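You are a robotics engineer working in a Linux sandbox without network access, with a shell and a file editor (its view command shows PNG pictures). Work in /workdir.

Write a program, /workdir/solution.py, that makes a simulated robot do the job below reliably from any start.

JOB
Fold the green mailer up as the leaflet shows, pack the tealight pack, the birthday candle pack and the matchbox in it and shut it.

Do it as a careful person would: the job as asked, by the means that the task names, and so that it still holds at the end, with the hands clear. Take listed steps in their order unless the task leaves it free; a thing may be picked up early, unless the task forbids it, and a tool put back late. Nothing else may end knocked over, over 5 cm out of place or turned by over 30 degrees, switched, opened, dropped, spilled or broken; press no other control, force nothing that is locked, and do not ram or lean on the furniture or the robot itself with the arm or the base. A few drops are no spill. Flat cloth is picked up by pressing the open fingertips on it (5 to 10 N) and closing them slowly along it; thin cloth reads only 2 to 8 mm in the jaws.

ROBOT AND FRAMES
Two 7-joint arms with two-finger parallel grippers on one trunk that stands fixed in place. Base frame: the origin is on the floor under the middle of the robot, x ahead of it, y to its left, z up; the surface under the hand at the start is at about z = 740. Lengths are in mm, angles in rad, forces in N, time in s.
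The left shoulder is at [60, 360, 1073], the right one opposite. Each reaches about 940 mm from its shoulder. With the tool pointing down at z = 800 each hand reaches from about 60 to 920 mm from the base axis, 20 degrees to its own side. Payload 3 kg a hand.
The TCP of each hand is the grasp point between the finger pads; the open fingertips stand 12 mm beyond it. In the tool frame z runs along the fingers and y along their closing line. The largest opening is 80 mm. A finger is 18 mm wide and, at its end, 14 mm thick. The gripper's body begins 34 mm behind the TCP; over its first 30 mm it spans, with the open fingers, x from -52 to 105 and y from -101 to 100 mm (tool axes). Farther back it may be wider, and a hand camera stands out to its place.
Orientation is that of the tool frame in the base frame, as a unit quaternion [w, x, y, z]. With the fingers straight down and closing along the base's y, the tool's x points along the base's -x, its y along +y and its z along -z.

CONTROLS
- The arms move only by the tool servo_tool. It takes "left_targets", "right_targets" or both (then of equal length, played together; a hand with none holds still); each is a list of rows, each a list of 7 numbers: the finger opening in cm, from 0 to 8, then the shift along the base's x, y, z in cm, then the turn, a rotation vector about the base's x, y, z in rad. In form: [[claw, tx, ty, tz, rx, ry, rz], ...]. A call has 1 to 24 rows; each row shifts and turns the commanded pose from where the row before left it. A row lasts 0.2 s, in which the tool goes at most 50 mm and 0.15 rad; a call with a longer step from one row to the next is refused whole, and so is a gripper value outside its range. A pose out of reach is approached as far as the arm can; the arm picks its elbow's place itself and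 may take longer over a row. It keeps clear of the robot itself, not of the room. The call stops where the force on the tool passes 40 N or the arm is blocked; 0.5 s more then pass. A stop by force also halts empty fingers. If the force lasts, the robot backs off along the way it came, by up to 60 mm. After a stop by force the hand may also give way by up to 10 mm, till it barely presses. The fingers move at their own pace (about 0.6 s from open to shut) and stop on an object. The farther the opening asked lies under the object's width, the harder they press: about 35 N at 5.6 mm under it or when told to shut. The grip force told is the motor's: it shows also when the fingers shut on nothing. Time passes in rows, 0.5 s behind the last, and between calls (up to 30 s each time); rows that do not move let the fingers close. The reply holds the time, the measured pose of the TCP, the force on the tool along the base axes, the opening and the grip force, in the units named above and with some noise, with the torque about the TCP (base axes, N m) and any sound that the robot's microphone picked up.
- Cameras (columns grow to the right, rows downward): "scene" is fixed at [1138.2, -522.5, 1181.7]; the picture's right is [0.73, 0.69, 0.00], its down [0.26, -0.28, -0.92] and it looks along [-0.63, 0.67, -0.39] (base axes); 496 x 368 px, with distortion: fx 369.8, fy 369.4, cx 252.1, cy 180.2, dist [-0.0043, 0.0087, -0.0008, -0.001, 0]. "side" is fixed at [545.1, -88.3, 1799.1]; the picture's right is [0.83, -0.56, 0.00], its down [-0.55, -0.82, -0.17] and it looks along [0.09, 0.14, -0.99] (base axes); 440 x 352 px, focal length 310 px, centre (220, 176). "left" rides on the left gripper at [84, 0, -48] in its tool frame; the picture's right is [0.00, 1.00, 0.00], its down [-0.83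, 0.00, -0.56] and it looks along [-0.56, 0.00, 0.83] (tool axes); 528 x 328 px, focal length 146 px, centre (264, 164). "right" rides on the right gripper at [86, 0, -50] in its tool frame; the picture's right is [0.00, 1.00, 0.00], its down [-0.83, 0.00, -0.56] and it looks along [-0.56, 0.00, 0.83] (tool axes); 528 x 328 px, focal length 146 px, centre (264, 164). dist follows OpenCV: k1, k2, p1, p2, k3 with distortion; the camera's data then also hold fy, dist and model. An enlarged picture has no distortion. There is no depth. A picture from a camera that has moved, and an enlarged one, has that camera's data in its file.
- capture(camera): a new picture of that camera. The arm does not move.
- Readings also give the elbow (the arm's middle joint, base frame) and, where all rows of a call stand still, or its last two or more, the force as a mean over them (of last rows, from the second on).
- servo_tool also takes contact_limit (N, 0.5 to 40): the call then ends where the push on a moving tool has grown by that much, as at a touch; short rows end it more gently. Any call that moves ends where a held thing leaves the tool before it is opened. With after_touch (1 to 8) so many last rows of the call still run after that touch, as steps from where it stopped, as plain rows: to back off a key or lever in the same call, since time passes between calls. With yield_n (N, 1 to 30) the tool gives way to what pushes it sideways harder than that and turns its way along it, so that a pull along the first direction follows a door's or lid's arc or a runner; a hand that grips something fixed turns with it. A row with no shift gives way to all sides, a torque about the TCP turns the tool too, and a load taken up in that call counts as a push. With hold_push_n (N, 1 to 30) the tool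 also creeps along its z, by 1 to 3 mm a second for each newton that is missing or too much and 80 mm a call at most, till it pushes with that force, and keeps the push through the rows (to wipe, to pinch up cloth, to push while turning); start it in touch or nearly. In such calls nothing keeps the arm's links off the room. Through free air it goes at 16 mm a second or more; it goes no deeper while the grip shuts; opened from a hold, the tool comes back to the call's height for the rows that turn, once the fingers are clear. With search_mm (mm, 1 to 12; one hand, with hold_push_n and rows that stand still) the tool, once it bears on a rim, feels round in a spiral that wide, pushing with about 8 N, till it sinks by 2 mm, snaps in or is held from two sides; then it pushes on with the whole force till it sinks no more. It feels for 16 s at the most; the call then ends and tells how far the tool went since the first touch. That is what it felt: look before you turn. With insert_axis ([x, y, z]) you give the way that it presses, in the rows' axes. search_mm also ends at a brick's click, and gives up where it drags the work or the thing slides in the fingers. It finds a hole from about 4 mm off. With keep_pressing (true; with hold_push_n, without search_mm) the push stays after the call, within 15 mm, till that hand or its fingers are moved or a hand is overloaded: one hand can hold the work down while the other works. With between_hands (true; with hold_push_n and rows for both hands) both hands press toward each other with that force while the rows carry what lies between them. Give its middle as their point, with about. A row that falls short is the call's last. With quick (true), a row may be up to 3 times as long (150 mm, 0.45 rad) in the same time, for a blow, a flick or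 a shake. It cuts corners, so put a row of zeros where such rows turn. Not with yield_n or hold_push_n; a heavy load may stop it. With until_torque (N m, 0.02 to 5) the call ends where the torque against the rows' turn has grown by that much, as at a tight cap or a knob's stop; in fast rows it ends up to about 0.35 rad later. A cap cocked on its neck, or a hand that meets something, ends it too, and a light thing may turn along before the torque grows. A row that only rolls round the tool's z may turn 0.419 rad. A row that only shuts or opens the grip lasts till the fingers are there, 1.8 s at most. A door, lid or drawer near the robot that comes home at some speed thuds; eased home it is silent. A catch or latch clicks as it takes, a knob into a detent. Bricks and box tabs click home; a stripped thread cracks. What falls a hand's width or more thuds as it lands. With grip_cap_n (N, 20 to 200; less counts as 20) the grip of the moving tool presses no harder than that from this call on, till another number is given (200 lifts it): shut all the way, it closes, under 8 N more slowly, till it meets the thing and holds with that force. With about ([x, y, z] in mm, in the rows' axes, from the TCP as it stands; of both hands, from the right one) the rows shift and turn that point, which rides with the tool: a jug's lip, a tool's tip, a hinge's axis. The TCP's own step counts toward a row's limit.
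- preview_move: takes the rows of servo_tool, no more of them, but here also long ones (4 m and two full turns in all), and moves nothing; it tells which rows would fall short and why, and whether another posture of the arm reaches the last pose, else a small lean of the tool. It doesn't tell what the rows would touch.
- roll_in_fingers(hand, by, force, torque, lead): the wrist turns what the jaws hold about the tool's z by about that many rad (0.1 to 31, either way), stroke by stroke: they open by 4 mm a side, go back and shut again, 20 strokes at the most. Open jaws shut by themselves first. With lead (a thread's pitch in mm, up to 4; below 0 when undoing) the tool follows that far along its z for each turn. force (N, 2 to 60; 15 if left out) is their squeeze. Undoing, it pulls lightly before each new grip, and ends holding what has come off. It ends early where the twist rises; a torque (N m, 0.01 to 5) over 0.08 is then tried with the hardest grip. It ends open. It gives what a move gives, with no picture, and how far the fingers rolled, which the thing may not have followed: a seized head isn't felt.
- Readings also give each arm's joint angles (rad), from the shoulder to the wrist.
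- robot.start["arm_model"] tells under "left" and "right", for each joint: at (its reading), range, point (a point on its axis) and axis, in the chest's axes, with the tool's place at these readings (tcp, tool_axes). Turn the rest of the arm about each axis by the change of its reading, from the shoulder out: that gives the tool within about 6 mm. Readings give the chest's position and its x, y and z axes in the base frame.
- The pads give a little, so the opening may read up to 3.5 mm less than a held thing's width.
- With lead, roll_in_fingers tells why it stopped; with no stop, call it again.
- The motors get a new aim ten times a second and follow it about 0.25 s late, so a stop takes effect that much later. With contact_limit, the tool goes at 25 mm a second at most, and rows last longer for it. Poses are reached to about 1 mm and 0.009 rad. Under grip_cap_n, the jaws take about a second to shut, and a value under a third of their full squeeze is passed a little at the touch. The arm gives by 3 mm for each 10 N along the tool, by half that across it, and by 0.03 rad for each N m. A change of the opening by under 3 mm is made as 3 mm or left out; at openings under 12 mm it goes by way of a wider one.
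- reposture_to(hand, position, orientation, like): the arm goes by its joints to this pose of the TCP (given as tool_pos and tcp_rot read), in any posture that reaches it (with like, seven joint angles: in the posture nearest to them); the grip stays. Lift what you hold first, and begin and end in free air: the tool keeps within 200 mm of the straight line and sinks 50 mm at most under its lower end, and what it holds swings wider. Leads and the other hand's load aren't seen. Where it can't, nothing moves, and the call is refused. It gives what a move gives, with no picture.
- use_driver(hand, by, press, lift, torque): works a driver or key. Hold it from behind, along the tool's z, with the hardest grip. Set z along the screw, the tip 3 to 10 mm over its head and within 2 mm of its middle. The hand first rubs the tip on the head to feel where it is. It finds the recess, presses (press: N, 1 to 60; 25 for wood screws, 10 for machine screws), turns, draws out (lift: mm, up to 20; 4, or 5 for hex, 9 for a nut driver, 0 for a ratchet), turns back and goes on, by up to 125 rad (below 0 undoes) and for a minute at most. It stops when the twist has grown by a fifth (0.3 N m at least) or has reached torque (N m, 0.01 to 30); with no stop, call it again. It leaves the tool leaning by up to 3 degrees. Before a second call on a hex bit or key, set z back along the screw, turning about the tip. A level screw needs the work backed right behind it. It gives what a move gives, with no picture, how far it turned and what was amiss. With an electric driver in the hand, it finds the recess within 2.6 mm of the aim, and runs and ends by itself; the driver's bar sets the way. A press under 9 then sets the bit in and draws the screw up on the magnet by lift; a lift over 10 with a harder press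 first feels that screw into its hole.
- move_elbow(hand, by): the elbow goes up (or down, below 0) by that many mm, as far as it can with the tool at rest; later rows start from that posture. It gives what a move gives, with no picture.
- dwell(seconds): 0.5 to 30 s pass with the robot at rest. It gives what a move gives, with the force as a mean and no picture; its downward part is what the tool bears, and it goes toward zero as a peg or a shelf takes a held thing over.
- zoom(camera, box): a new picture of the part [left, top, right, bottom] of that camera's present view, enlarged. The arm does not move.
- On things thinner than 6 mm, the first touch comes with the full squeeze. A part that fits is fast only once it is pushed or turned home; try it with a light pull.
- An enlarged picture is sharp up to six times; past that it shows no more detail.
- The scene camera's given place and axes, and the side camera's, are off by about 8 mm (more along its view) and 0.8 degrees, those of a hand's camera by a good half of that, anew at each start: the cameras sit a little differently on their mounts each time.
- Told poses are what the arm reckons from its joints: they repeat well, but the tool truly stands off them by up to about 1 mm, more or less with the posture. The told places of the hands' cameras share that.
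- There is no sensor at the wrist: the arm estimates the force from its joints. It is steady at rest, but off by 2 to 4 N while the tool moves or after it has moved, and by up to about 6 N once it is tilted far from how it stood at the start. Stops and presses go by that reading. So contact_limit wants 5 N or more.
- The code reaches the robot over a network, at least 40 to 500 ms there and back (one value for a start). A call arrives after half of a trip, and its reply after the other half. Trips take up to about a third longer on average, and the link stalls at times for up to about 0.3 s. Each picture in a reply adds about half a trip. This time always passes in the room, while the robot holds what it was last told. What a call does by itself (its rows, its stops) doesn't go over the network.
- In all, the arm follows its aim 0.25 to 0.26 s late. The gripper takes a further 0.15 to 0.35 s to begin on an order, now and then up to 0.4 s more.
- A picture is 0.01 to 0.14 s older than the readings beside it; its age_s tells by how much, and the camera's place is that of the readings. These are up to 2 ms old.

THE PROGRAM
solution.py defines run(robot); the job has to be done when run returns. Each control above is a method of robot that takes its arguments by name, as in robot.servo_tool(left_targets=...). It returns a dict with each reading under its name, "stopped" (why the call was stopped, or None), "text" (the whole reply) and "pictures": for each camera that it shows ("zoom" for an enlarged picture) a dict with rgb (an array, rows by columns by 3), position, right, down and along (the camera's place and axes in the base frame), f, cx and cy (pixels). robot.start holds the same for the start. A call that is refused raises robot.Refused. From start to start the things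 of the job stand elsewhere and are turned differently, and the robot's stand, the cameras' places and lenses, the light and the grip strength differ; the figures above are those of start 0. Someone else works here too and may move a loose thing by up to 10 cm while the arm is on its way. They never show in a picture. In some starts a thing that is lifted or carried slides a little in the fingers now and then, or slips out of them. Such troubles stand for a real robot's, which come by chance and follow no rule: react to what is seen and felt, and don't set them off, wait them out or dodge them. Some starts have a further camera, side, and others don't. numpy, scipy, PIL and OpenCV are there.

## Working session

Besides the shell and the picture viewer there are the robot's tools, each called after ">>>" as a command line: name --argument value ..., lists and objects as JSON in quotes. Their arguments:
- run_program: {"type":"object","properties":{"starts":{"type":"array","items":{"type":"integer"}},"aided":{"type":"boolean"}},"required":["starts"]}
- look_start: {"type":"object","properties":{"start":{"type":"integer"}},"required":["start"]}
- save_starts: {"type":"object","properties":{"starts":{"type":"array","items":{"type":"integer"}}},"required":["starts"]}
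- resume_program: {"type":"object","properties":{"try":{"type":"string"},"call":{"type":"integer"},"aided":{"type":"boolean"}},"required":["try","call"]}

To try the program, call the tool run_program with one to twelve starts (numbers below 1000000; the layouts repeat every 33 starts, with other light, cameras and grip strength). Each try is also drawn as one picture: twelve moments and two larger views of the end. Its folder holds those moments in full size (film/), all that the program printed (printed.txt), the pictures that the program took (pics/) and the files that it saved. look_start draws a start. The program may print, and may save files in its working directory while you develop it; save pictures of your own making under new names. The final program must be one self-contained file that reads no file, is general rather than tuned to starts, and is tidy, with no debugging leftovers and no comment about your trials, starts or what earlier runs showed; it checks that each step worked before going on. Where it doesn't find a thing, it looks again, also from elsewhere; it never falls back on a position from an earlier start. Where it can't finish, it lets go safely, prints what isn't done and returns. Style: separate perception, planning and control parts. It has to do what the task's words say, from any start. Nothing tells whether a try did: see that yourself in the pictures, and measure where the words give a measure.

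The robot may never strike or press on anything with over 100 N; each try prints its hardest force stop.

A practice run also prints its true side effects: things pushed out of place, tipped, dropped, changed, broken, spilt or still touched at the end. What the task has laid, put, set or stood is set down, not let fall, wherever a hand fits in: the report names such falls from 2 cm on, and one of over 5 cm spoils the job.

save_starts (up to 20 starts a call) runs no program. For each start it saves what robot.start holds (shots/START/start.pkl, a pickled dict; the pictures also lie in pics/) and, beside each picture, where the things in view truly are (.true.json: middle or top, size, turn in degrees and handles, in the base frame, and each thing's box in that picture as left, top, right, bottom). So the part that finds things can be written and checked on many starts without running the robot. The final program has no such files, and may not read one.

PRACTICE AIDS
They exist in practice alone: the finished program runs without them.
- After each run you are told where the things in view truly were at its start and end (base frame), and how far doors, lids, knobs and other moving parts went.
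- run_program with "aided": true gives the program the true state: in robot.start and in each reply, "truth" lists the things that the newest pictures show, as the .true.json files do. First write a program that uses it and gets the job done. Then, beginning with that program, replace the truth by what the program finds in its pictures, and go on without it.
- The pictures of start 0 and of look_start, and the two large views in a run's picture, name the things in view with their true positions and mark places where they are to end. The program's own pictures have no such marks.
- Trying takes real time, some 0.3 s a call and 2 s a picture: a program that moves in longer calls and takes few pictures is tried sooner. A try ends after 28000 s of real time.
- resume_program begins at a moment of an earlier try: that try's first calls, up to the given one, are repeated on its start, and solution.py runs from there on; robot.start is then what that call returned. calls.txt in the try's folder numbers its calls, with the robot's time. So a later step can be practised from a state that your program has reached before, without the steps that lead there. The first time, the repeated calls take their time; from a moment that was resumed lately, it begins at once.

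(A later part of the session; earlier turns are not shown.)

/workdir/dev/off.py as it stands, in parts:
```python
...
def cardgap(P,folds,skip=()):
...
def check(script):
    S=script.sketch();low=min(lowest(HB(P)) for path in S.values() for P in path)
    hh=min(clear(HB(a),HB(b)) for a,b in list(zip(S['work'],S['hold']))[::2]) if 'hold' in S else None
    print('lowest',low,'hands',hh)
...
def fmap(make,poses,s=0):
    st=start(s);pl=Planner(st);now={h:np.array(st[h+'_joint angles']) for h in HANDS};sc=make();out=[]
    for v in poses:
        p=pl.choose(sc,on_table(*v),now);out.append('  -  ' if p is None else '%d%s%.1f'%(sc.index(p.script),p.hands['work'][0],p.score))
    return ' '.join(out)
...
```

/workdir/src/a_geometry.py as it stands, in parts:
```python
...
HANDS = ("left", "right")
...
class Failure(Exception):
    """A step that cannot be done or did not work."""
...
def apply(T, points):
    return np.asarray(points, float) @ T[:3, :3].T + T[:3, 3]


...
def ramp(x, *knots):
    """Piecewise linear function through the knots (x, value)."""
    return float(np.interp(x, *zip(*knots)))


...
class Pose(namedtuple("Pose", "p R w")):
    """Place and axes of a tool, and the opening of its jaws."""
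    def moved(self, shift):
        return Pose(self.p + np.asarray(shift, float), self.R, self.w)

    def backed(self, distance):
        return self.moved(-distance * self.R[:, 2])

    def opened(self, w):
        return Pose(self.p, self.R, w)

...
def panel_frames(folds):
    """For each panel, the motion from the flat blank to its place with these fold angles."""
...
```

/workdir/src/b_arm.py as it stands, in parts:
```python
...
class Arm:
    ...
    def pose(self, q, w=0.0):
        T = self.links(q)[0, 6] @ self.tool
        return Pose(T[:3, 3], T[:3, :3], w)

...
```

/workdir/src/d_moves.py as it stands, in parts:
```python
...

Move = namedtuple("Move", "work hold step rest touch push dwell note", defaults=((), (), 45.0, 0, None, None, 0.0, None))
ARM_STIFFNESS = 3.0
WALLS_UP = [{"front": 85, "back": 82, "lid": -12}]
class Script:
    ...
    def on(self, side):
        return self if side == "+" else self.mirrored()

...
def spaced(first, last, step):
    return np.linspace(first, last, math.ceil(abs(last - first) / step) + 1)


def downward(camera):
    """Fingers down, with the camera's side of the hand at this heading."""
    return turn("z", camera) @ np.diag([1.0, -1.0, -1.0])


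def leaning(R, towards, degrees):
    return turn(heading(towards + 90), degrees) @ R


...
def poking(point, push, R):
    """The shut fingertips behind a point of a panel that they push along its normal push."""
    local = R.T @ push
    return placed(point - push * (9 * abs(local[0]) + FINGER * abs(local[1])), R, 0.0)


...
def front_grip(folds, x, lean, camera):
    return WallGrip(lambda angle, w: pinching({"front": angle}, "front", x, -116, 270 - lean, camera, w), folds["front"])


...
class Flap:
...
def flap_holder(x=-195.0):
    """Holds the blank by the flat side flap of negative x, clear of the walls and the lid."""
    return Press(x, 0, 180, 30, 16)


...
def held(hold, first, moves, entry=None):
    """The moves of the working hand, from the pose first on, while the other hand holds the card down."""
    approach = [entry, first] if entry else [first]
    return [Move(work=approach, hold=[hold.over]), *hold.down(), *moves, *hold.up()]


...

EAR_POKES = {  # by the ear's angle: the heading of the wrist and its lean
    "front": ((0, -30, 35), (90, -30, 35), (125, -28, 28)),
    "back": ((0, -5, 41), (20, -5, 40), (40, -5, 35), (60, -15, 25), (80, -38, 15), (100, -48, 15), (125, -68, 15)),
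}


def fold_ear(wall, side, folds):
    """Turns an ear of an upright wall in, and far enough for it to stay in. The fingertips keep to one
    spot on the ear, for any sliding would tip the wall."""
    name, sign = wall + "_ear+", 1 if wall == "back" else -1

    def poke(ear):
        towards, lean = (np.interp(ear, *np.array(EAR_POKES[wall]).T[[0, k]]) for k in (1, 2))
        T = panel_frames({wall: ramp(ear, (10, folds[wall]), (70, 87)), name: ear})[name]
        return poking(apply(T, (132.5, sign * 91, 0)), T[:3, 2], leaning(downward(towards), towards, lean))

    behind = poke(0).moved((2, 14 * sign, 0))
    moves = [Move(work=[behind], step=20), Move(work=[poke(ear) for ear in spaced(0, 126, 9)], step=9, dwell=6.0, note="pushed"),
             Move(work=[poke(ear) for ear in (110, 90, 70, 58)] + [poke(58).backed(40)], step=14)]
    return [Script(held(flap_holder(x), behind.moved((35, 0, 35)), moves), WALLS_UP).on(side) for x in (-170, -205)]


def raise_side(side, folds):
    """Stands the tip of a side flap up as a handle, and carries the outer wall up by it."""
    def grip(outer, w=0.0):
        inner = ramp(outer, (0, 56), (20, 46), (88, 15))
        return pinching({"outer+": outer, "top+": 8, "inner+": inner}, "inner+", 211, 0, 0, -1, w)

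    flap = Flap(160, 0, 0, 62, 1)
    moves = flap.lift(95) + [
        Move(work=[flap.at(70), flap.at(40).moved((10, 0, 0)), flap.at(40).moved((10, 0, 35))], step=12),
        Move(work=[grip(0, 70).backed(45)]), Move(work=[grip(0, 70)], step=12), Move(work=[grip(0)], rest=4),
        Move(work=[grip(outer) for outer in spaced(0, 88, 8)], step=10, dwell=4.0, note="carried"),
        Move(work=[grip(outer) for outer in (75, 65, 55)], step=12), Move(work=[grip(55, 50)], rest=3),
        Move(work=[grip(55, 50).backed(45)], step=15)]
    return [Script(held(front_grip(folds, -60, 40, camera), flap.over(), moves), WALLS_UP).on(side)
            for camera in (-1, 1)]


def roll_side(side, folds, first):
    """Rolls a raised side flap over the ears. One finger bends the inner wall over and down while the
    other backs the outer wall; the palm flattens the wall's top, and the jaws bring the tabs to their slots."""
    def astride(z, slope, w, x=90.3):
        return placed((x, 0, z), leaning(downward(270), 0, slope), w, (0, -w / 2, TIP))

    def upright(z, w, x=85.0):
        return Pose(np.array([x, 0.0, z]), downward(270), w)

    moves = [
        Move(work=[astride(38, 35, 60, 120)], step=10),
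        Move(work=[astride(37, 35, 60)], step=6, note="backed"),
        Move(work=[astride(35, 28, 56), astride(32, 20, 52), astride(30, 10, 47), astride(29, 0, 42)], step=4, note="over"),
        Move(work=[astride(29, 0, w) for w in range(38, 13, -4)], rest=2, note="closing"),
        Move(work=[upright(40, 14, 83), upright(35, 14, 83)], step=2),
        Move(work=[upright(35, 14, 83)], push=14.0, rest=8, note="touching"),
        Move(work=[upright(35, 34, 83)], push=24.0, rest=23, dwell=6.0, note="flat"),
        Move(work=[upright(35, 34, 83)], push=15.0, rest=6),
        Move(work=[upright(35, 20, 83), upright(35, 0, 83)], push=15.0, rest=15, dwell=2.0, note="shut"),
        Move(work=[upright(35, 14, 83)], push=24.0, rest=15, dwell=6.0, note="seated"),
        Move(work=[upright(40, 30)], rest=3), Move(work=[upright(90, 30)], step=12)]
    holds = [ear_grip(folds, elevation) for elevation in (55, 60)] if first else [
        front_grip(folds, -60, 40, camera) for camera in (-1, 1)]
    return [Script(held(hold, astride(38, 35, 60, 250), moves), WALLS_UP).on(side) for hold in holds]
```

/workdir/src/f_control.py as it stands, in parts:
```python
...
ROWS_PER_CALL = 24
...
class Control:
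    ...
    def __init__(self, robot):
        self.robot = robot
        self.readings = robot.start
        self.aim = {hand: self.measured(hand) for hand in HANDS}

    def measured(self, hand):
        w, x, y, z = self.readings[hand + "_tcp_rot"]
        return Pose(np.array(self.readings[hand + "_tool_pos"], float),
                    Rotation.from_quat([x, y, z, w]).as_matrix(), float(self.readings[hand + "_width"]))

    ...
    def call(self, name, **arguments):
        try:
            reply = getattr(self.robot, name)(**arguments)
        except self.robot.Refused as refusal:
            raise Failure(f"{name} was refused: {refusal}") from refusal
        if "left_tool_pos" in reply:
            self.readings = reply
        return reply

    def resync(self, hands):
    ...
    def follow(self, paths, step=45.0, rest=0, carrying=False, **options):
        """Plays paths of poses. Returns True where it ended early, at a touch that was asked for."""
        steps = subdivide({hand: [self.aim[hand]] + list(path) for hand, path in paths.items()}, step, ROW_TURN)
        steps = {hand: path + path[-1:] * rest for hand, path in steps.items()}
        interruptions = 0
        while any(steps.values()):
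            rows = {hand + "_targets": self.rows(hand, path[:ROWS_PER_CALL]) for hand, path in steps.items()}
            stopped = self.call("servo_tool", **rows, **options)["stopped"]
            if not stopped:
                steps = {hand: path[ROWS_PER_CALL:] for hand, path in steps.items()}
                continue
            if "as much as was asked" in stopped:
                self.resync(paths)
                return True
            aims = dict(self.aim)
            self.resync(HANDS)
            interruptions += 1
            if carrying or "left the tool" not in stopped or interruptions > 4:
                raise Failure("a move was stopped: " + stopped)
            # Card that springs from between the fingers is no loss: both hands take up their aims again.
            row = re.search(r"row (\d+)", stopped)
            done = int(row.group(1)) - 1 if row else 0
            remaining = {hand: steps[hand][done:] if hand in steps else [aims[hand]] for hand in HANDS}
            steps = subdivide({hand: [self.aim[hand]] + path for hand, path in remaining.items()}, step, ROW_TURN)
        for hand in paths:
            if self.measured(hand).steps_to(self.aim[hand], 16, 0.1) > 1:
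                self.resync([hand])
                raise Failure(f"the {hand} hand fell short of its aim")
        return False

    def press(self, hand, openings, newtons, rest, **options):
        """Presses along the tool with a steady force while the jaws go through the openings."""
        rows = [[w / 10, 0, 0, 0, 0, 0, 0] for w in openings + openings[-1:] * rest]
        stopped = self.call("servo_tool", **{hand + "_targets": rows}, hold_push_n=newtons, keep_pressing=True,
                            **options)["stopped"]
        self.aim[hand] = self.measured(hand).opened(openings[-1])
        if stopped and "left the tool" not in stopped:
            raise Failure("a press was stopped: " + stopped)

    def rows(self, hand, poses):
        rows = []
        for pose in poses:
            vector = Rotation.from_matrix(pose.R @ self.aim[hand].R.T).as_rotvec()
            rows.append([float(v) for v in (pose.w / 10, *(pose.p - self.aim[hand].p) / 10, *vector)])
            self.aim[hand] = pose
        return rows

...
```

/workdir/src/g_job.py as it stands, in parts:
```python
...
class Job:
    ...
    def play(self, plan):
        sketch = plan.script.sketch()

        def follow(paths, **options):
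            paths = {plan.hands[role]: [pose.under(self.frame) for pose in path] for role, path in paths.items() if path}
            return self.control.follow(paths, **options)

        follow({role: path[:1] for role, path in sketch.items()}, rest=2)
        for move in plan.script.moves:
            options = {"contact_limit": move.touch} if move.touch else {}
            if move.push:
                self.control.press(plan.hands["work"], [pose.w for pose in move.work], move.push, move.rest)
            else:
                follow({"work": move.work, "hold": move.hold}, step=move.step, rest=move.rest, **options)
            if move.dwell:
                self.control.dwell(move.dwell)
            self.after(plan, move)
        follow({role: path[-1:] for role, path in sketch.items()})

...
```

```bash
cd /workdir; python3 - <<'E'
s=open('src/d_moves.py').read()
a=s.index('        Move(work=[upright(40, 14, 83)');b=s.index('    holds = [ear_grip')
s=s[:a]+'''        Move(work=[upright(39, 14)], step=2), Move(work=[upright(35, 14)], push=14.0, rest=8),
        Move(work=[upright(35, 34)], push=24.0, rest=23, dwell=6.0, note="flat"),
        Move(work=[upright(35, 34)], push=4.0, rest=10), Move(work=[upright(35, 20)], push=4.0, rest=4),
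        Move(work=[upright(35, 0)], push=4.0, rest=10, grip=GENTLE, note="shut"),
        Move(work=[upright(35, 0)], push=18.0, rest=8, grip=GENTLE),
        Move(work=[upright(35, 0)], push=28.0, rest=23, grip=GENTLE, click=True, note="clicked"),
        Move(work=[upright(35, 14)], push=20.0, rest=15, dwell=3.0, note="seated"),
        Move(work=[upright(42, 26)], rest=3), Move(work=[upright(90, 26)], step=12)]
'''+s[b:]
s=s.replace('def upright(z, w, x=85.0):\n        return Pose(np.array([x, 0.0, z])','def upright(z, w):\n        return Pose(np.array([84.5, 0.0, z])')
s=s.replace('Move = namedtuple("Move", "work hold step rest touch push dwell note", defaults=((), (), 45.0, 0, None, None, 0.0, None))','''FIRM, GENTLE = 200, 20
Move = namedtuple("Move", "work hold step rest touch push grip click dwell note",
                  defaults=((), (), 45.0, 0, None, None, FIRM, False, 0.0, None))''')
a=s.index('EAR_POKES');b=s.index('def raise_side')
s=s[:a]+'''EAR_POKES = {  # by the ear's angle: the heading of the wrist and its lean
    "front": [((0, -30, 35), (90, -30, 35), (125, -28, 28)),
              ((0, -45, 12), (125, 10, 12)),
              ((0, -10, 8), (125, 45, 15)),
              ((0, -80, 15), (125, -40, 15))],
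    "back": [((0, -5, 41), (20, -5, 40), (40, -5, 35), (60, -15, 25), (80, -38, 15), (100, -48, 15), (125, -68, 15))],
}


def fold_ear(wall, side, folds, first):
    """Turns an ear of an upright wall in, and far enough for it to stay in. The fingertips keep to one
    spot on the ear, for any sliding would tip the wall."""
    name, sign = wall + "_ear+", 1 if wall == "back" else -1
    found = folds[wall] if first or wall == "back" else 90

    def poke(ear):
        towards, lean = (np.interp(ear, *np.array(style).T[[0, k]]) for k in (1, 2))
        T = panel_frames({wall: ramp(ear, (10, found), (70, max(found, 87))), name: ear})[name]
        return poking(apply(T, (132.5, sign * 91, 0)), T[:3, 2], leaning(downward(towards), towards, lean))

    holds = [flap_holder(x) for x in (-170, -205)] if first else [front_grip(folds, -60, 40, camera) for camera in (-1, 1)]
    scripts = []
    for style in EAR_POKES[wall]:
        behind = poke(0).moved((2, 20 * sign, 0))
        moves = [Move(work=[behind], step=20), Move(work=[poke(ear) for ear in spaced(0, 126, 9)], step=9, dwell=6.0, note="pushed"),
                 Move(work=[poke(ear) for ear in (110, 90, 70, 58)] + [poke(58).backed(40)], step=14)]
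        scripts += [Script(held(hold, behind.moved((35, 0, 35)), moves), WALLS_UP).on(side) for hold in holds]
    return scripts


'''+s[b:]
open('src/d_moves.py','w').write(s)
s=open('src/g_job.py').read()
s=s.replace('''            options = {"contact_limit": move.touch} if move.touch else {}
            if move.push:
                self.control.press(plan.hands["work"], [pose.w for pose in move.work], move.push, move.rest)
''','''            options = {"contact_limit": move.touch} if move.touch else {}
            self.control.grip = move.grip
            if move.push:
                self.control.press(plan.hands["work"], move.work[0].w, move.push, move.rest, move.click)
''')
open('src/g_job.py','w').write(s)
s=open('src/f_control.py').read()
a=s.index('    def press');b=s.index('    def rows')
s=s[:a]+'''    def press(self, hand, w, newtons, rest, until_click=False):
        """Presses along the tool with a steady force, with the jaws at the opening w."""
        clicks = self.clicks
        for _ in range(4 if until_click else 1):
            stopped = self.servo({hand: [[w / 10, 0, 0, 0, 0, 0, 0]] * (rest + 1)}, hold_push_n=newtons, keep_pressing=True)
            self.aim[hand] = self.measured(hand).opened(w)
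            if stopped and "left the tool" not in stopped:
                raise Failure("a press was stopped: " + stopped)
            if self.clicks > clicks:
                break

    def servo(self, rows, **options):
        if any(self.caps[hand] != self.grip for hand in rows):
            options["grip_cap_n"] = self.grip
            self.caps.update(dict.fromkeys(rows, self.grip))
        return self.call("servo_tool", **{hand + "_targets": r for hand, r in rows.items()}, **options)["stopped"]

'''+s[b:]
s=s.replace('''            rows = {hand + "_targets": self.rows(hand, path[:ROWS_PER_CALL]) for hand, path in steps.items()}
            stopped = self.call("servo_tool", **rows, **options)["stopped"]
''','''            stopped = self.servo({hand: self.rows(hand, path[:ROWS_PER_CALL]) for hand, path in steps.items()}, **options)
''')
s=s.replace('''        self.aim = {hand: self.measured(hand) for hand in HANDS}
''','''        self.aim = {hand: self.measured(hand) for hand in HANDS}
        self.grip, self.caps = FIRM, dict.fromkeys(HANDS, FIRM)
        self.clicks = 0
''')
s=s.replace('''            self.readings = reply
''','''            self.readings = reply
        self.clicks += str(reply.get("heard")).count("click")
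''')
open('src/f_control.py','w').write(s)
E
cat > /tmp/t.py <<'E'
exec(open('/workdir/dev/off.py').read())
f={'front':86,'back':85}
for wall in('front','back'):
  S=fold_ear(wall,'+',f,False)
  for k,sc in enumerate(S):
    check(sc)
    if k%2==0:
        W=[m for m in sc.moves if m.note=='pushed'][0].work
        print(wall,k,[cardgap(P,{'front':90,'back':86,'lid':-10,'wing+':48,wall+'_ear+':e},('tip+','tip-'))[0] for P,e in list(zip(W,spaced(0,126,9)))[::3]+[(W[-1],126)]])
P=[(540,135,-73),(600,100,-75),(520,0,-90),(560,0,-90),(560,60,-80)]
for k in range(4): print(k,fmap(lambda:fold_ear('front','-',f,False)[2*k:2*k+2],P,8),'|',fmap(lambda:fold_ear('front','+',f,True)[2*k:2*k+2],P,8))
print(fmap(lambda:fold_ear('back','-',f,False),P,8))
print(fmap(lambda:raise_side('-',f),P,8))
print(fmap(lambda:roll_side('-',f,False),P,8))
E
python3 /tmp/t.py
```

```text
lowest (20.7, 'cam') hands (86.5, 'palm', 'blk')
front 0 [(6.0, 'front_ear+', 'fin-'), (11.2, 'front_ear+', 'fin-'), (11.2, 'front_ear+', 'fin-'), (6.3, 'front_ear+', 'fin+'), (0.7, 'front_ear+', 'fin+'), (-2.6, 'front_ear+', 'fin+')]
lowest (20.7, 'cam') hands (59.0, 'nose2', 'cam')
lowest (24.0, 'cam') hands (82.4, 'nose2', 'blk')
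front 2 [(3.4, 'front_ear+', 'fin-'), (5.1, 'front_ear+', 'fin-'), (-0.9, 'wing+', 'nose'), (-11.0, 'wing+', 'palm3'), (-12.6, 'wing+', 'palm2'), (-13.0, 'wing+', 'palm2')]
lowest (48.9, 'blk') hands (35.9, 'nose2', 'cam')
lowest (24.0, 'cam') hands (68.7, 'palm2', 'palm')
front 4 [(-2.2, 'front_ear+', 'fin-'), (-0.2, 'front_ear+', 'fin-'), (-12.1, 'wing+', 'palm3'), (-13.3, 'wing+', 'plug2'), (-18.0, 'wing+', 'wrist'), (-12.5, 'lid', 'palm3')]
lowest (48.3, 'fin+') hands (36.9, 'nose', 'cam')
lowest (24.0, 'cam') hands (47.1, 'palm2', 'blk')
front 6 [(6.0, 'front_ear+', 'fin-'), (3.1, 'front_ear+', 'fin+'), (1.0, 'front_ear+', 'fin+'), (-1.3, 'front_ear+', 'fin+'), (-3.8, 'front_ear+', 'fin+'), (-6.2, 'wing+', 'nose')]
lowest (48.3, 'fin+') hands (20.8, 'palm3', 'cam')
lowest (7.8, 'cam') hands (29.1, 'palm2', 'blk')
back 0 [(-0.9, 'back_ear+', 'fin+'), (4.1, 'back_ear+', 'fin+'), (0.1, 'wing+', 'blk'), (-2.2, 'wing+', 'blk'), (-1.3, 'wing+', 'nose'), (-1.0, 'wing+', 'nose')]
lowest (7.8, 'cam') hands (1.9, 'palm3', 'cam')
0   -   0l1.0 0l1.0 0l1.0 0l1.0 | 0r1.0 0r1.0 0r1.0 0r1.0 0r1.0
1 1l0.9 0l1.0 0l1.0 0l1.0 0l1.0 | 0r1.0 0r1.0 0r1.0 0r1.0 0r1.0
2 0l1.0 0l1.0 0l1.0 0l1.0 0l1.0 | 0r1.0 0r1.0 0r1.0 0r1.0 0r1.0
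3   -   0l1.0 1l0.9 0l1.0 0l0.9 | 0r1.0 0r1.0 0r1.0 0r1.0 0r1.0
0l1.0 0l1.0 0l1.0 0l1.0 0l1.0
0l1.0 0l1.0 0l1.0 0l1.0 0l1.0
0l1.0 0l1.0 0l1.0 0l1.0 0l1.0
```

```bash
cd /workdir; ls; ls src dev; wc -l src/*; cat mk.sh; cat src/a_geometry.py
```

```text
dev
last.sh
mk.sh
mont.py
pics
runs
shots
solution.py
src
start0
dev:
aid.py
chk.py
e1.py
e10.py
e11.py
e2.py
e3.py
e4.py
e5.py
e6.py
e7.py
e8.py
e9.py
exp.py
geo.py
kin.py
lib0.py
off.py
old_ear.py
seq.py
util.py
x1.py
x2.py
x3.py
x4.py
x5.py
x6.py

src:
a_geometry.py
b_arm.py
d_moves.py
e_planner.py
f_control.py
g_job.py
  204 src/a_geometry.py
  111 src/b_arm.py
  297 src/d_moves.py
  158 src/e_planner.py
  112 src/f_control.py
   46 src/g_job.py
  928 total
#!/bin/bash
cd /workdir; cat src/[a-g]_*.py dev/aid.py "$@" > solution.py
"""Folds the green mailer, packs the three small packs into it and shuts it.

Parts: geometry and models, perception, planning, control, and the job itself.
Lengths are in mm and angles in degrees, except for joint angles (rad).
The mailer frame has its origin on the table under the middle of the box's
base, x along its long side, y towards the lid and z up.
"""
import itertools
import math
import re
from collections import namedtuple

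import cv2
import numpy as np
from scipy import ndimage, optimize
from scipy.spatial.transform import Rotation

HANDS = ("left", "right")
TABLE_Z = 740.0
UP = np.array([0.0, 0.0, 1.0])


class Failure(Exception):
    """A step that cannot be done or did not work."""


# ----------------------------------------------------------------- geometry

def turn(axis, degrees):
    axis = np.eye(3)["xyz".index(axis)] if isinstance(axis, str) else unit(axis)
    return Rotation.from_rotvec(axis * math.radians(degrees)).as_matrix()


def unit(v):
    return np.asarray(v, float) / np.linalg.norm(v)


def heading(degrees):
    return np.array([math.cos(math.radians(degrees)), math.sin(math.radians(degrees)), 0.0])


def cos_sin(degrees):
    return math.cos(math.radians(degrees)), math.sin(math.radians(degrees))


def rigid(R=np.eye(3), p=(0, 0, 0)):
    T = np.eye(4)
    T[:3, :3], T[:3, 3] = R, p
    return T


def apply(T, points):
    return np.asarray(points, float) @ T[:3, :3].T + T[:3, 3]


def on_table(x, y, yaw):
    return rigid(turn("z", yaw), (x, y, TABLE_Z))


def yaw_of(T):
    return math.degrees(math.atan2(T[1, 0], T[0, 0]))


def wrap(degrees):
    return (degrees + 180.0) % 360.0 - 180.0


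def ramp(x, *knots):
    """Piecewise linear function through the knots (x, value)."""
    return float(np.interp(x, *zip(*knots)))


def inside(polygon, points):
    """Signed distance of points to a polygon in the plane, positive within."""
    outline = np.asarray(polygon, np.float32)
    return np.array([cv2.pointPolygonTest(outline, (float(x), float(y)), True)
                     for x, y in np.asarray(points)[:, :2]])


def along_outline(polygon, spacing):
    corners = np.asarray(polygon, float)
    parts = []
    for a, b in zip(corners, np.roll(corners, -1, 0)):
        n = max(1, round(np.linalg.norm(b - a) / spacing))
        parts.append(a + (b - a) * np.arange(n)[:, None] / n)
    return np.vstack(parts)


def within_outline(polygon, spacing, margin=0.0):
    low, high = np.min(polygon, 0), np.max(polygon, 0)
    axes = [np.linspace(a, b, 2 * max(1, round((b - a) / spacing)) + 1)[1::2] for a, b in zip(low, high)]
    grid = np.stack(np.meshgrid(*axes), -1).reshape(-1, 2)
    return grid[inside(polygon, grid) > margin]


def at_height(points, z):
    return np.c_[points, np.full(len(points), float(z))]


class Pose(namedtuple("Pose", "p R w")):
    """Place and axes of a tool, and the opening of its jaws."""

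    def moved(self, shift):
        return Pose(self.p + np.asarray(shift, float), self.R, self.w)

    def backed(self, distance):
        return self.moved(-distance * self.R[:, 2])

    def opened(self, w):
        return Pose(self.p, self.R, w)

    def under(self, T):
        return Pose(apply(T, self.p), T[:3, :3] @ self.R, self.w)

    def mirrored(self):
        flip = np.diag([-1.0, 1.0, 1.0])
        return Pose(flip @ self.p, flip @ self.R @ np.diag([1.0, -1.0, 1.0]), self.w)

    def steps_to(self, other, shift, angle):
        """How many equal steps of at most that shift and angle (rad) lead to the other pose."""
        turned = Rotation.from_matrix(other.R @ self.R.T).magnitude()
        return max(1, math.ceil(max(np.linalg.norm(other.p - self.p) / shift, turned / angle) - 1e-6))

    def towards(self, other, part):
        vector = Rotation.from_matrix(other.R @ self.R.T).as_rotvec()
        R = Rotation.from_rotvec(vector * part).as_matrix() @ self.R
        return Pose(self.p + (other.p - self.p) * part, R, other.w)


def subdivide(paths, shift, angle):
    """Cuts paths of poses that are played together into short steps; the first poses are left out."""
    length = max(len(path) for path in paths.values())
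    padded = {key: list(path) + [path[-1]] * (length - len(path)) for key, path in paths.items()}
    steps = {key: [] for key in paths}
    for i in range(1, length):
        n = max(path[i - 1].steps_to(path[i], shift, angle) for path in padded.values())
        for key, path in padded.items():
            steps[key] += [path[i - 1].towards(path[i], (k + 1) / n) for k in range(n)]
    return steps


# ------------------------------------------------------- model of the mailer

CARD = 3.0
Panel = namedtuple("Panel", "parent hinge axis outline")


def rectangle(x0, x1, y0, y1):
    return [(x0, y0), (x1, y0), (x1, y1), (x0, y1)]


def mailer_panels():
    """The panels of the flat blank; the names of the side panels end in the sign of their x."""
    ear = [(85, 61.5), (137, 61.5), (139, 64), (139, 106), (115, 119.5), (85, 121)]
    wing = [(77, 126), (87, 128.5), (98, 134), (109, 143), (116, 153), (122, 167), (128, 189),
            (131, 211), (77, 231)]
    tuck = [(72, 238.6), (72, 277), (69, 287), (62, 294), (52, 297)]
    notch = [(-11, -123.4), (-8, -116), (0, -112.4), (8, -116), (11, -123.4)]
    panels = {
        "base": Panel(None, None, None, rectangle(-88.3, 88.3, -59, 59)),
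        "front": Panel("base", (0, -59), (-1, 0), [(-85, -123.4)] + notch + [(85, -123.4), (85, -59), (-85, -59)]),
        "back": Panel("base", (0, 59), (1, 0), rectangle(-85, 85, 59, 124)),
        "lid": Panel("back", (0, 124), (1, 0), rectangle(-77, 77, 124, 238.6)),
        "tuck": Panel("lid", (0, 238.6), (1, 0), tuck + [(-x, y) for x, y in tuck[::-1]]),
    }
    for side, g in (("+", 1), ("-", -1)):
        for name, parent, x, outline in (
                ("front_ear", "front", 85, [(x, -y) for x, y in ear]),
                ("back_ear", "back", 85, ear),
                ("outer", "base", 88.3, rectangle(88.3, 153.2, -60.5, 60.5)),
                ("top", "outer" + side, 153.2, rectangle(153.2, 160, -56, 56)),
                ("inner", "top" + side, 160, [(160, -56), (222, -53), (222, 53), (160, 56)]),
                ("wing", "lid", 77, wing)):
            panels[name + side] = Panel(parent, (g * x, 0), (0, -g), [(g * x, y) for x, y in outline])
    return panels


PANELS = mailer_panels()
PANEL_POINTS = {name: at_height(np.vstack([along_outline(p.outline, 12), within_outline(p.outline, 20)]), CARD / 2)
                for name, p in PANELS.items()}


def panel_frames(folds):
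    """For each panel, the motion from the flat blank to its place with these fold angles."""
    frames = {"base": np.eye(4)}
    for name, panel in PANELS.items():
        if panel.parent:
            c, s = cos_sin(folds.get(name, 0.0))
            ax, ay = panel.axis
            K = np.array([[0, 0, ay], [0, 0, -ax], [-ay, ax, 0]], float)
            R = np.eye(3) + s * K + (1 - c) * K @ K
            hinge = np.array([*panel.hinge, CARD / 2])
            frames[name] = frames[panel.parent] @ rigid(R, hinge - R @ hinge)
    return frames


def mailer_points(folds):
    return np.vstack([apply(T, PANEL_POINTS[name]) for name, T in panel_frames(folds).items()])


def other_side(name):
    return name.translate(str.maketrans("+-", "-+"))
```

```bash
cd /workdir; cat src/d_moves.py
```

```text
# ------------------------------------------ planning: the moves of each step
# A step is a script for a working hand and a holding hand, written in the
# mailer frame for the side of positive x and mirrored for the other.

FIRM, GENTLE = 200, 20
Move = namedtuple("Move", "work hold step rest touch push grip click dwell note",
                  defaults=((), (), 45.0, 0, None, None, FIRM, False, 0.0, None))
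ARM_STIFFNESS = 3.0
WALLS_UP = [{"front": 85, "back": 82, "lid": -12}]


class Script:
    def __init__(self, moves, states, penalty=0.0):
        self.moves, self.states, self.penalty = moves, states, penalty

    def mirrored(self):
        moves = [m._replace(work=[p.mirrored() for p in m.work], hold=[p.mirrored() for p in m.hold]) for m in self.moves]
        return Script(moves, [{other_side(k): v for k, v in folds.items()} for folds in self.states], self.penalty)

    def on(self, side):
        return self if side == "+" else self.mirrored()

    def card_points(self):
        return np.vstack([mailer_points(folds)[::3] for folds in self.states])

    def sketch(self):
        """Both hands' poses in step with each other, from cruising height down and up again."""
        paths = {role: [getattr(self.moves[0], role)[0]] for role in ("work", "hold") if getattr(self.moves[0], role)}
        for move in self.moves:
            for i in range(max(len(move.work), len(move.hold))):
                for role, path in paths.items():
                    poses = getattr(move, role)
                    path.append(poses[min(i, len(poses) - 1)] if poses else path[-1])
        return {role: [cruising(path[0])] + path[1:] + [cruising(path[-1])] for role, path in paths.items()}


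def spaced(first, last, step):
    return np.linspace(first, last, math.ceil(abs(last - first) / step) + 1)


def downward(camera):
    """Fingers down, with the camera's side of the hand at this heading."""
    return turn("z", camera) @ np.diag([1.0, -1.0, -1.0])


def leaning(R, towards, degrees):
    return turn(heading(towards + 90), degrees) @ R


def placed(point, R, w, local=(0, 0, TIP)):
    """The pose that puts a point of the tool at a place."""
    return Pose(np.asarray(point, float) - R @ np.asarray(local, float), R, w)


def on_panel(folds, name, x, y, z=CARD / 2):
    return apply(panel_frames(folds)[name], (x, y, z))


def outer_face(point, push, camera, slope, w=0.0, overlap=0.0):
    """A finger's outer face at a point, facing the heading push and leaning back by slope."""
    R = leaning(downward(push + 90 * camera), push + 180, slope)
    return placed(point, R, w, (0, camera * (w / 2 + FINGER), TIP - overlap))


def poking(point, push, R):
    """The shut fingertips behind a point of a panel that they push along its normal push."""
    local = R.T @ push
    return placed(point - push * (9 * abs(local[0]) + FINGER * abs(local[1])), R, 0.0)


class Press:
    """Both open fingertips pressing card on the table; the wrist leans to the heading towards."""

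    def __init__(self, x, y, towards, lean=38.0, newtons=14.0, w=80.0):
        R = leaning(downward(towards + 180), towards, lean)
        self.touching = placed((x, y, CARD - 0.8), R, w, (-9 if lean > 0 else 9, 0, TIP))
        self.over = self.touching.moved(UP * 25)
        self.newtons = newtons

    def down(self):
        return [Move(hold=[self.touching.moved(UP * 5)], step=12),
                Move(hold=[self.touching.moved(-UP * self.newtons / ARM_STIFFNESS)], step=1.5)]

    def up(self):
        return [Move(hold=[self.over])]


class WallGrip:
    """Jaws round a wall, which they hold upright and press on the table; grip gives their pose
    for an angle of the wall and an opening."""

    def __init__(self, grip, angle, newtons=9.0):
        self.grip, self.angle, self.sink = grip, angle, UP * newtons / ARM_STIFFNESS
        self.over = grip(angle, 40).backed(30).moved(UP * 15)

    def down(self):
        return [Move(hold=[self.grip(self.angle, 40)], step=12), Move(hold=[self.grip(self.angle, 0)], rest=4),
                Move(hold=[self.grip(self.angle, 0).moved(-self.sink / 2), self.grip(90, 0).moved(-self.sink)], step=3)]

    def up(self):
        return [Move(hold=[self.grip(90, 0)]), Move(hold=[self.grip(90, 40)], rest=3),
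                Move(hold=[self.grip(90, 40).backed(30).moved(UP * 15)], step=15)]


def front_grip(folds, x, lean, camera):
    return WallGrip(lambda angle, w: pinching({"front": angle}, "front", x, -116, 270 - lean, camera, w), folds["front"])


def ear_grip(folds, elevation):
    """Holds the back wall by its ear of negative x, as long as that is not turned in."""
    return WallGrip(lambda angle, w: pinching({"back": angle}, "back_ear+", 127, 98, elevation, -1, w).mirrored(),
                    folds["back"], 12.0)


class Flap:
    """A finger's outer face working a flap that lies on the table and points to the heading out."""

    def __init__(self, x, y, out, length, camera, w=80.0):
        self.hinge, self.out, self.length, self.camera, self.w = np.array([x, y, 0.0]), out, length, camera, w

    def finger(self, angle, radius, slope, feed=0.0, overlap=0.0):
        c, s = cos_sin(angle)
        point = self.hinge + heading(self.out) * (radius * c + CARD / 2 * s - feed) + UP * (CARD / 2 * (1 - c) + radius * s)
        return outer_face(point, self.out + 180, self.camera, slope, self.w, overlap)

    def at(self, angle, slid=5.0):
        """The finger pushing the flap, once that is off the table."""
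        if angle >= 90:
            return self.finger(angle, self.length - 11, 0, slid)
        return self.finger(angle, self.length, ramp(angle, (10, 0), (42, 6), (60, 10), (90, 0)), slid,
                           ramp(angle, (10, 6), (20, 11)))

    def lift(self, top, slid=5.0):
        """The finger bears on the cut edge and takes it up by friction, then pushes on to the angle top."""
        apart = self.finger(0, self.length + 7, -1)
        arc = [self.finger(a, self.length - ramp(a, (0, 4), (42, 3)), ramp(a, (0, -1), (6, 0), (42, 6)),
                           ramp(a, (0, 0), (6, 3), (42, 7))) for a in range(0, 43, 2)]
        onward = [self.finger(a, self.length, ramp(a, (42, 6), (60, 10), (90, 0)), ramp(a, (42, 9), (75, slid)),
                              ramp(a, (42, 2), (85, 11))) if a < 90 else self.at(a, slid)
                  for a in spaced(50, top, 10)]
        return [Move(work=[apart.moved(UP * 6)], step=12),
                Move(work=[apart, self.finger(0, self.length + 1, -1), self.finger(0, self.length - 2, -1)], step=3.5),
                Move(work=arc[:5], step=1.0, rest=3), Move(work=arc[5:], step=3.5, note="caught"),
                Move(work=onward, step=10)]

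    def over(self):
        return self.finger(0, self.length + 7, -1).moved(UP * 25)


def pinching(folds, name, x, y, elevation, camera, w):
    """Jaws round a side panel at a point of the flat blank; the wrist lies outward, turned towards the lid."""
    to_wrist, side = heading(elevation), heading(elevation + 90 * camera)
    R = np.c_[side, np.cross(-to_wrist, side), -to_wrist]
    return Pose(np.array([x, y, CARD / 2]), R, w).under(panel_frames(folds)[name])


def flap_holder(x=-195.0):
    """Holds the blank by the flat side flap of negative x, clear of the walls and the lid."""
    return Press(x, 0, 180, 30, 16)


def base_holder(x):
    """Holds the box by its base, close behind the front wall."""
    return Press(x, -25, 90, -10, 16)


def held(hold, first, moves, entry=None):
    """The moves of the working hand, from the pose first on, while the other hand holds the card down."""
    approach = [entry, first] if entry else [first]
    return [Move(work=approach, hold=[hold.over]), *hold.down(), *moves, *hold.up()]


def fold_front():
    """Lifts the front wall and bends it far over, so that it springs back to upright. The holding
    hand starts on the base and then makes room."""
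    scripts = []
    for y, lean in ((125, 30), (150, 15)):
        for side, camera in itertools.product("+-", (1, -1)):
            wall, near, far = Flap(28, -59, 270, 64.4, camera), Press(28, 45, 90, 30), Press(28, y, 90, lean)
            moves = [Move(work=[wall.over()], hold=[near.over]), *near.down(), *wall.lift(62),
                     Move(work=[wall.at(45), wall.at(30, -8)], step=8), *near.up(), Move(hold=[far.over]), *far.down(),
                     Move(work=[wall.at(a) for a in spaced(30, 154, 10)], step=8, dwell=7.0, note="pushed"),
                     Move(work=[wall.at(a) for a in (130, 110, 90, 65)] + [wall.at(65).moved((0, -12, 15))], step=14),
                     *far.up()]
            scripts.append(Script(moves, [{"front": 90}]).on(side))
    return scripts


def stand_wing(side):
    """Lifts a wing of the lid off the table, to serve as a handle for the back wall."""
    scripts = []
    for hold in (Press(-50, 185, 225, 38), Press(-60, 200, 180, 38), Press(-50, 170, 270, 38)):
        for camera in (1, -1):
            wing = Flap(77, 202, 0, 53.8, camera)
            moves = wing.lift(125)
            moves[-1] = moves[-1]._replace(note="pushed")
            moves.append(Move(work=[wing.at(90), wing.at(50), wing.at(50).moved((12, 0, 10))], step=12))
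            scripts.append(Script(held(hold, wing.over(), moves), [{"front": 85, "wing+": 90}]).on(side))
    return scripts


def fold_back(side):
    """Swings the back wall far over by the lid's wing; the lid is bent back, so that it stays out of the way."""
    def grip(back, lid, wing, w=0.0):
        return pinching({"back": back, "lid": lid, "wing+": wing}, "wing+", 115, 200, elevation, camera, w)

    def swung(back):
        lid = ramp(back, (0, 0), (30, -5), (105, -26), (155, -42))
        return grip(back, lid, ramp(back, (0, 74), (40, 60), (100, 30)))

    scripts = []
    hold = base_holder(-32)
    for elevation, camera in ((30, -1), (15, -1), (15, 1)):
        moves = [Move(work=[grip(0, 0, 72, 50).backed(45)], hold=[hold.over]), *hold.down(),
                 Move(work=[grip(0, 0, 72, 50)], step=12), Move(work=[swung(0)], rest=5, note="gripped"),
                 Move(work=[swung(back) for back in spaced(0, 116, 8)], step=12, note="upright"),
                 Move(work=[swung(118)], rest=1),
                 Move(hold=[hold.over, hold.over.moved((0, 0, 50)), hold.over.moved((-40, -70, 110))], step=25, note="left"),
                 Move(work=[swung(back) for back in spaced(122, 152, 6)], step=8, dwell=7.0, note="pushed"),
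                 Move(work=[grip(back, ramp(back, (90, -15), (155, -42)), 30) for back in spaced(145, 90, 10)], step=12),
                 Move(work=[grip(90, -15, 30, 50)], rest=4), Move(work=[grip(90, -15, 30, 50).backed(50)], step=15)]
        scripts.append(Script(moves, [{"front": 85}]).on(side))
    return scripts


EAR_POKES = {  # by the ear's angle: the heading of the wrist and its lean
    "front": [((0, -30, 35), (90, -30, 35), (125, -28, 28)),
              ((0, -45, 12), (125, 10, 12)),
              ((0, -10, 8), (125, 45, 15)),
              ((0, -80, 15), (125, -40, 15))],
    "back": [((0, -5, 41), (20, -5, 40), (40, -5, 35), (60, -15, 25), (80, -38, 15), (100, -48, 15), (125, -68, 15))],
}


def fold_ear(wall, side, folds, first):
    """Turns an ear of an upright wall in, and far enough for it to stay in. The fingertips keep to one
    spot on the ear, for any sliding would tip the wall."""
    name, sign = wall + "_ear+", 1 if wall == "back" else -1
    found = folds[wall] if first or wall == "back" else 90

    def poke(ear):
        towards, lean = (np.interp(ear, *np.array(style).T[[0, k]]) for k in (1, 2))
        T = panel_frames({wall: ramp(ear, (10, found), (70, max(found, 87))), name: ear})[name]
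        return poking(apply(T, (132.5, sign * 91, 0)), T[:3, 2], leaning(downward(towards), towards, lean))

    holds = [flap_holder(x) for x in (-170, -205)] if first else [front_grip(folds, -60, 40, camera) for camera in (-1, 1)]
    scripts = []
    for style in EAR_POKES[wall]:
        behind = poke(0).moved((2, 20 * sign, 0))
        moves = [Move(work=[behind], step=20), Move(work=[poke(ear) for ear in spaced(0, 126, 9)], step=9, dwell=6.0, note="pushed"),
                 Move(work=[poke(ear) for ear in (110, 90, 70, 58)] + [poke(58).backed(40)], step=14)]
        scripts += [Script(held(hold, behind.moved((35, 0, 35)), moves), WALLS_UP).on(side) for hold in holds]
    return scripts


def raise_side(side, folds):
    """Stands the tip of a side flap up as a handle, and carries the outer wall up by it."""
    def grip(outer, w=0.0):
        inner = ramp(outer, (0, 56), (20, 46), (88, 15))
        return pinching({"outer+": outer, "top+": 8, "inner+": inner}, "inner+", 211, 0, 0, -1, w)

    flap = Flap(160, 0, 0, 62, 1)
    moves = flap.lift(95) + [
        Move(work=[flap.at(70), flap.at(40).moved((10, 0, 0)), flap.at(40).moved((10, 0, 35))], step=12),
        Move(work=[grip(0, 70).backed(45)]), Move(work=[grip(0, 70)], step=12), Move(work=[grip(0)], rest=4),
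        Move(work=[grip(outer) for outer in spaced(0, 88, 8)], step=10, dwell=4.0, note="carried"),
        Move(work=[grip(outer) for outer in (75, 65, 55)], step=12), Move(work=[grip(55, 50)], rest=3),
        Move(work=[grip(55, 50).backed(45)], step=15)]
    return [Script(held(front_grip(folds, -60, 40, camera), flap.over(), moves), WALLS_UP).on(side)
            for camera in (-1, 1)]


def roll_side(side, folds, first):
    """Rolls a raised side flap over the ears. One finger bends the inner wall over and down while the
    other backs the outer wall; the palm flattens the wall's top, and the jaws bring the tabs to their slots."""
    def astride(z, slope, w, x=90.3):
        return placed((x, 0, z), leaning(downward(270), 0, slope), w, (0, -w / 2, TIP))

    def upright(z, w):
        return Pose(np.array([84.5, 0.0, z]), downward(270), w)

    moves = [
        Move(work=[astride(38, 35, 60, 120)], step=10),
        Move(work=[astride(37, 35, 60)], step=6, note="backed"),
        Move(work=[astride(35, 28, 56), astride(32, 20, 52), astride(30, 10, 47), astride(29, 0, 42)], step=4, note="over"),
        Move(work=[astride(29, 0, w) for w in range(38, 13, -4)], rest=2, note="closing"),
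        Move(work=[upright(39, 14)], step=2), Move(work=[upright(35, 14)], push=14.0, rest=8),
        Move(work=[upright(35, 34)], push=24.0, rest=23, dwell=6.0, note="flat"),
        Move(work=[upright(35, 34)], push=4.0, rest=10), Move(work=[upright(35, 20)], push=4.0, rest=4),
        Move(work=[upright(35, 0)], push=4.0, rest=10, grip=GENTLE, note="shut"),
        Move(work=[upright(35, 0)], push=18.0, rest=8, grip=GENTLE),
        Move(work=[upright(35, 0)], push=28.0, rest=23, grip=GENTLE, click=True, note="clicked"),
        Move(work=[upright(35, 14)], push=20.0, rest=15, dwell=3.0, note="seated"),
        Move(work=[upright(42, 26)], rest=3), Move(work=[upright(90, 26)], step=12)]
    holds = [ear_grip(folds, elevation) for elevation in (55, 60)] if first else [
        front_grip(folds, -60, 40, camera) for camera in (-1, 1)]
    return [Script(held(hold, astride(38, 35, 60, 250), moves), WALLS_UP).on(side) for hold in holds]
```

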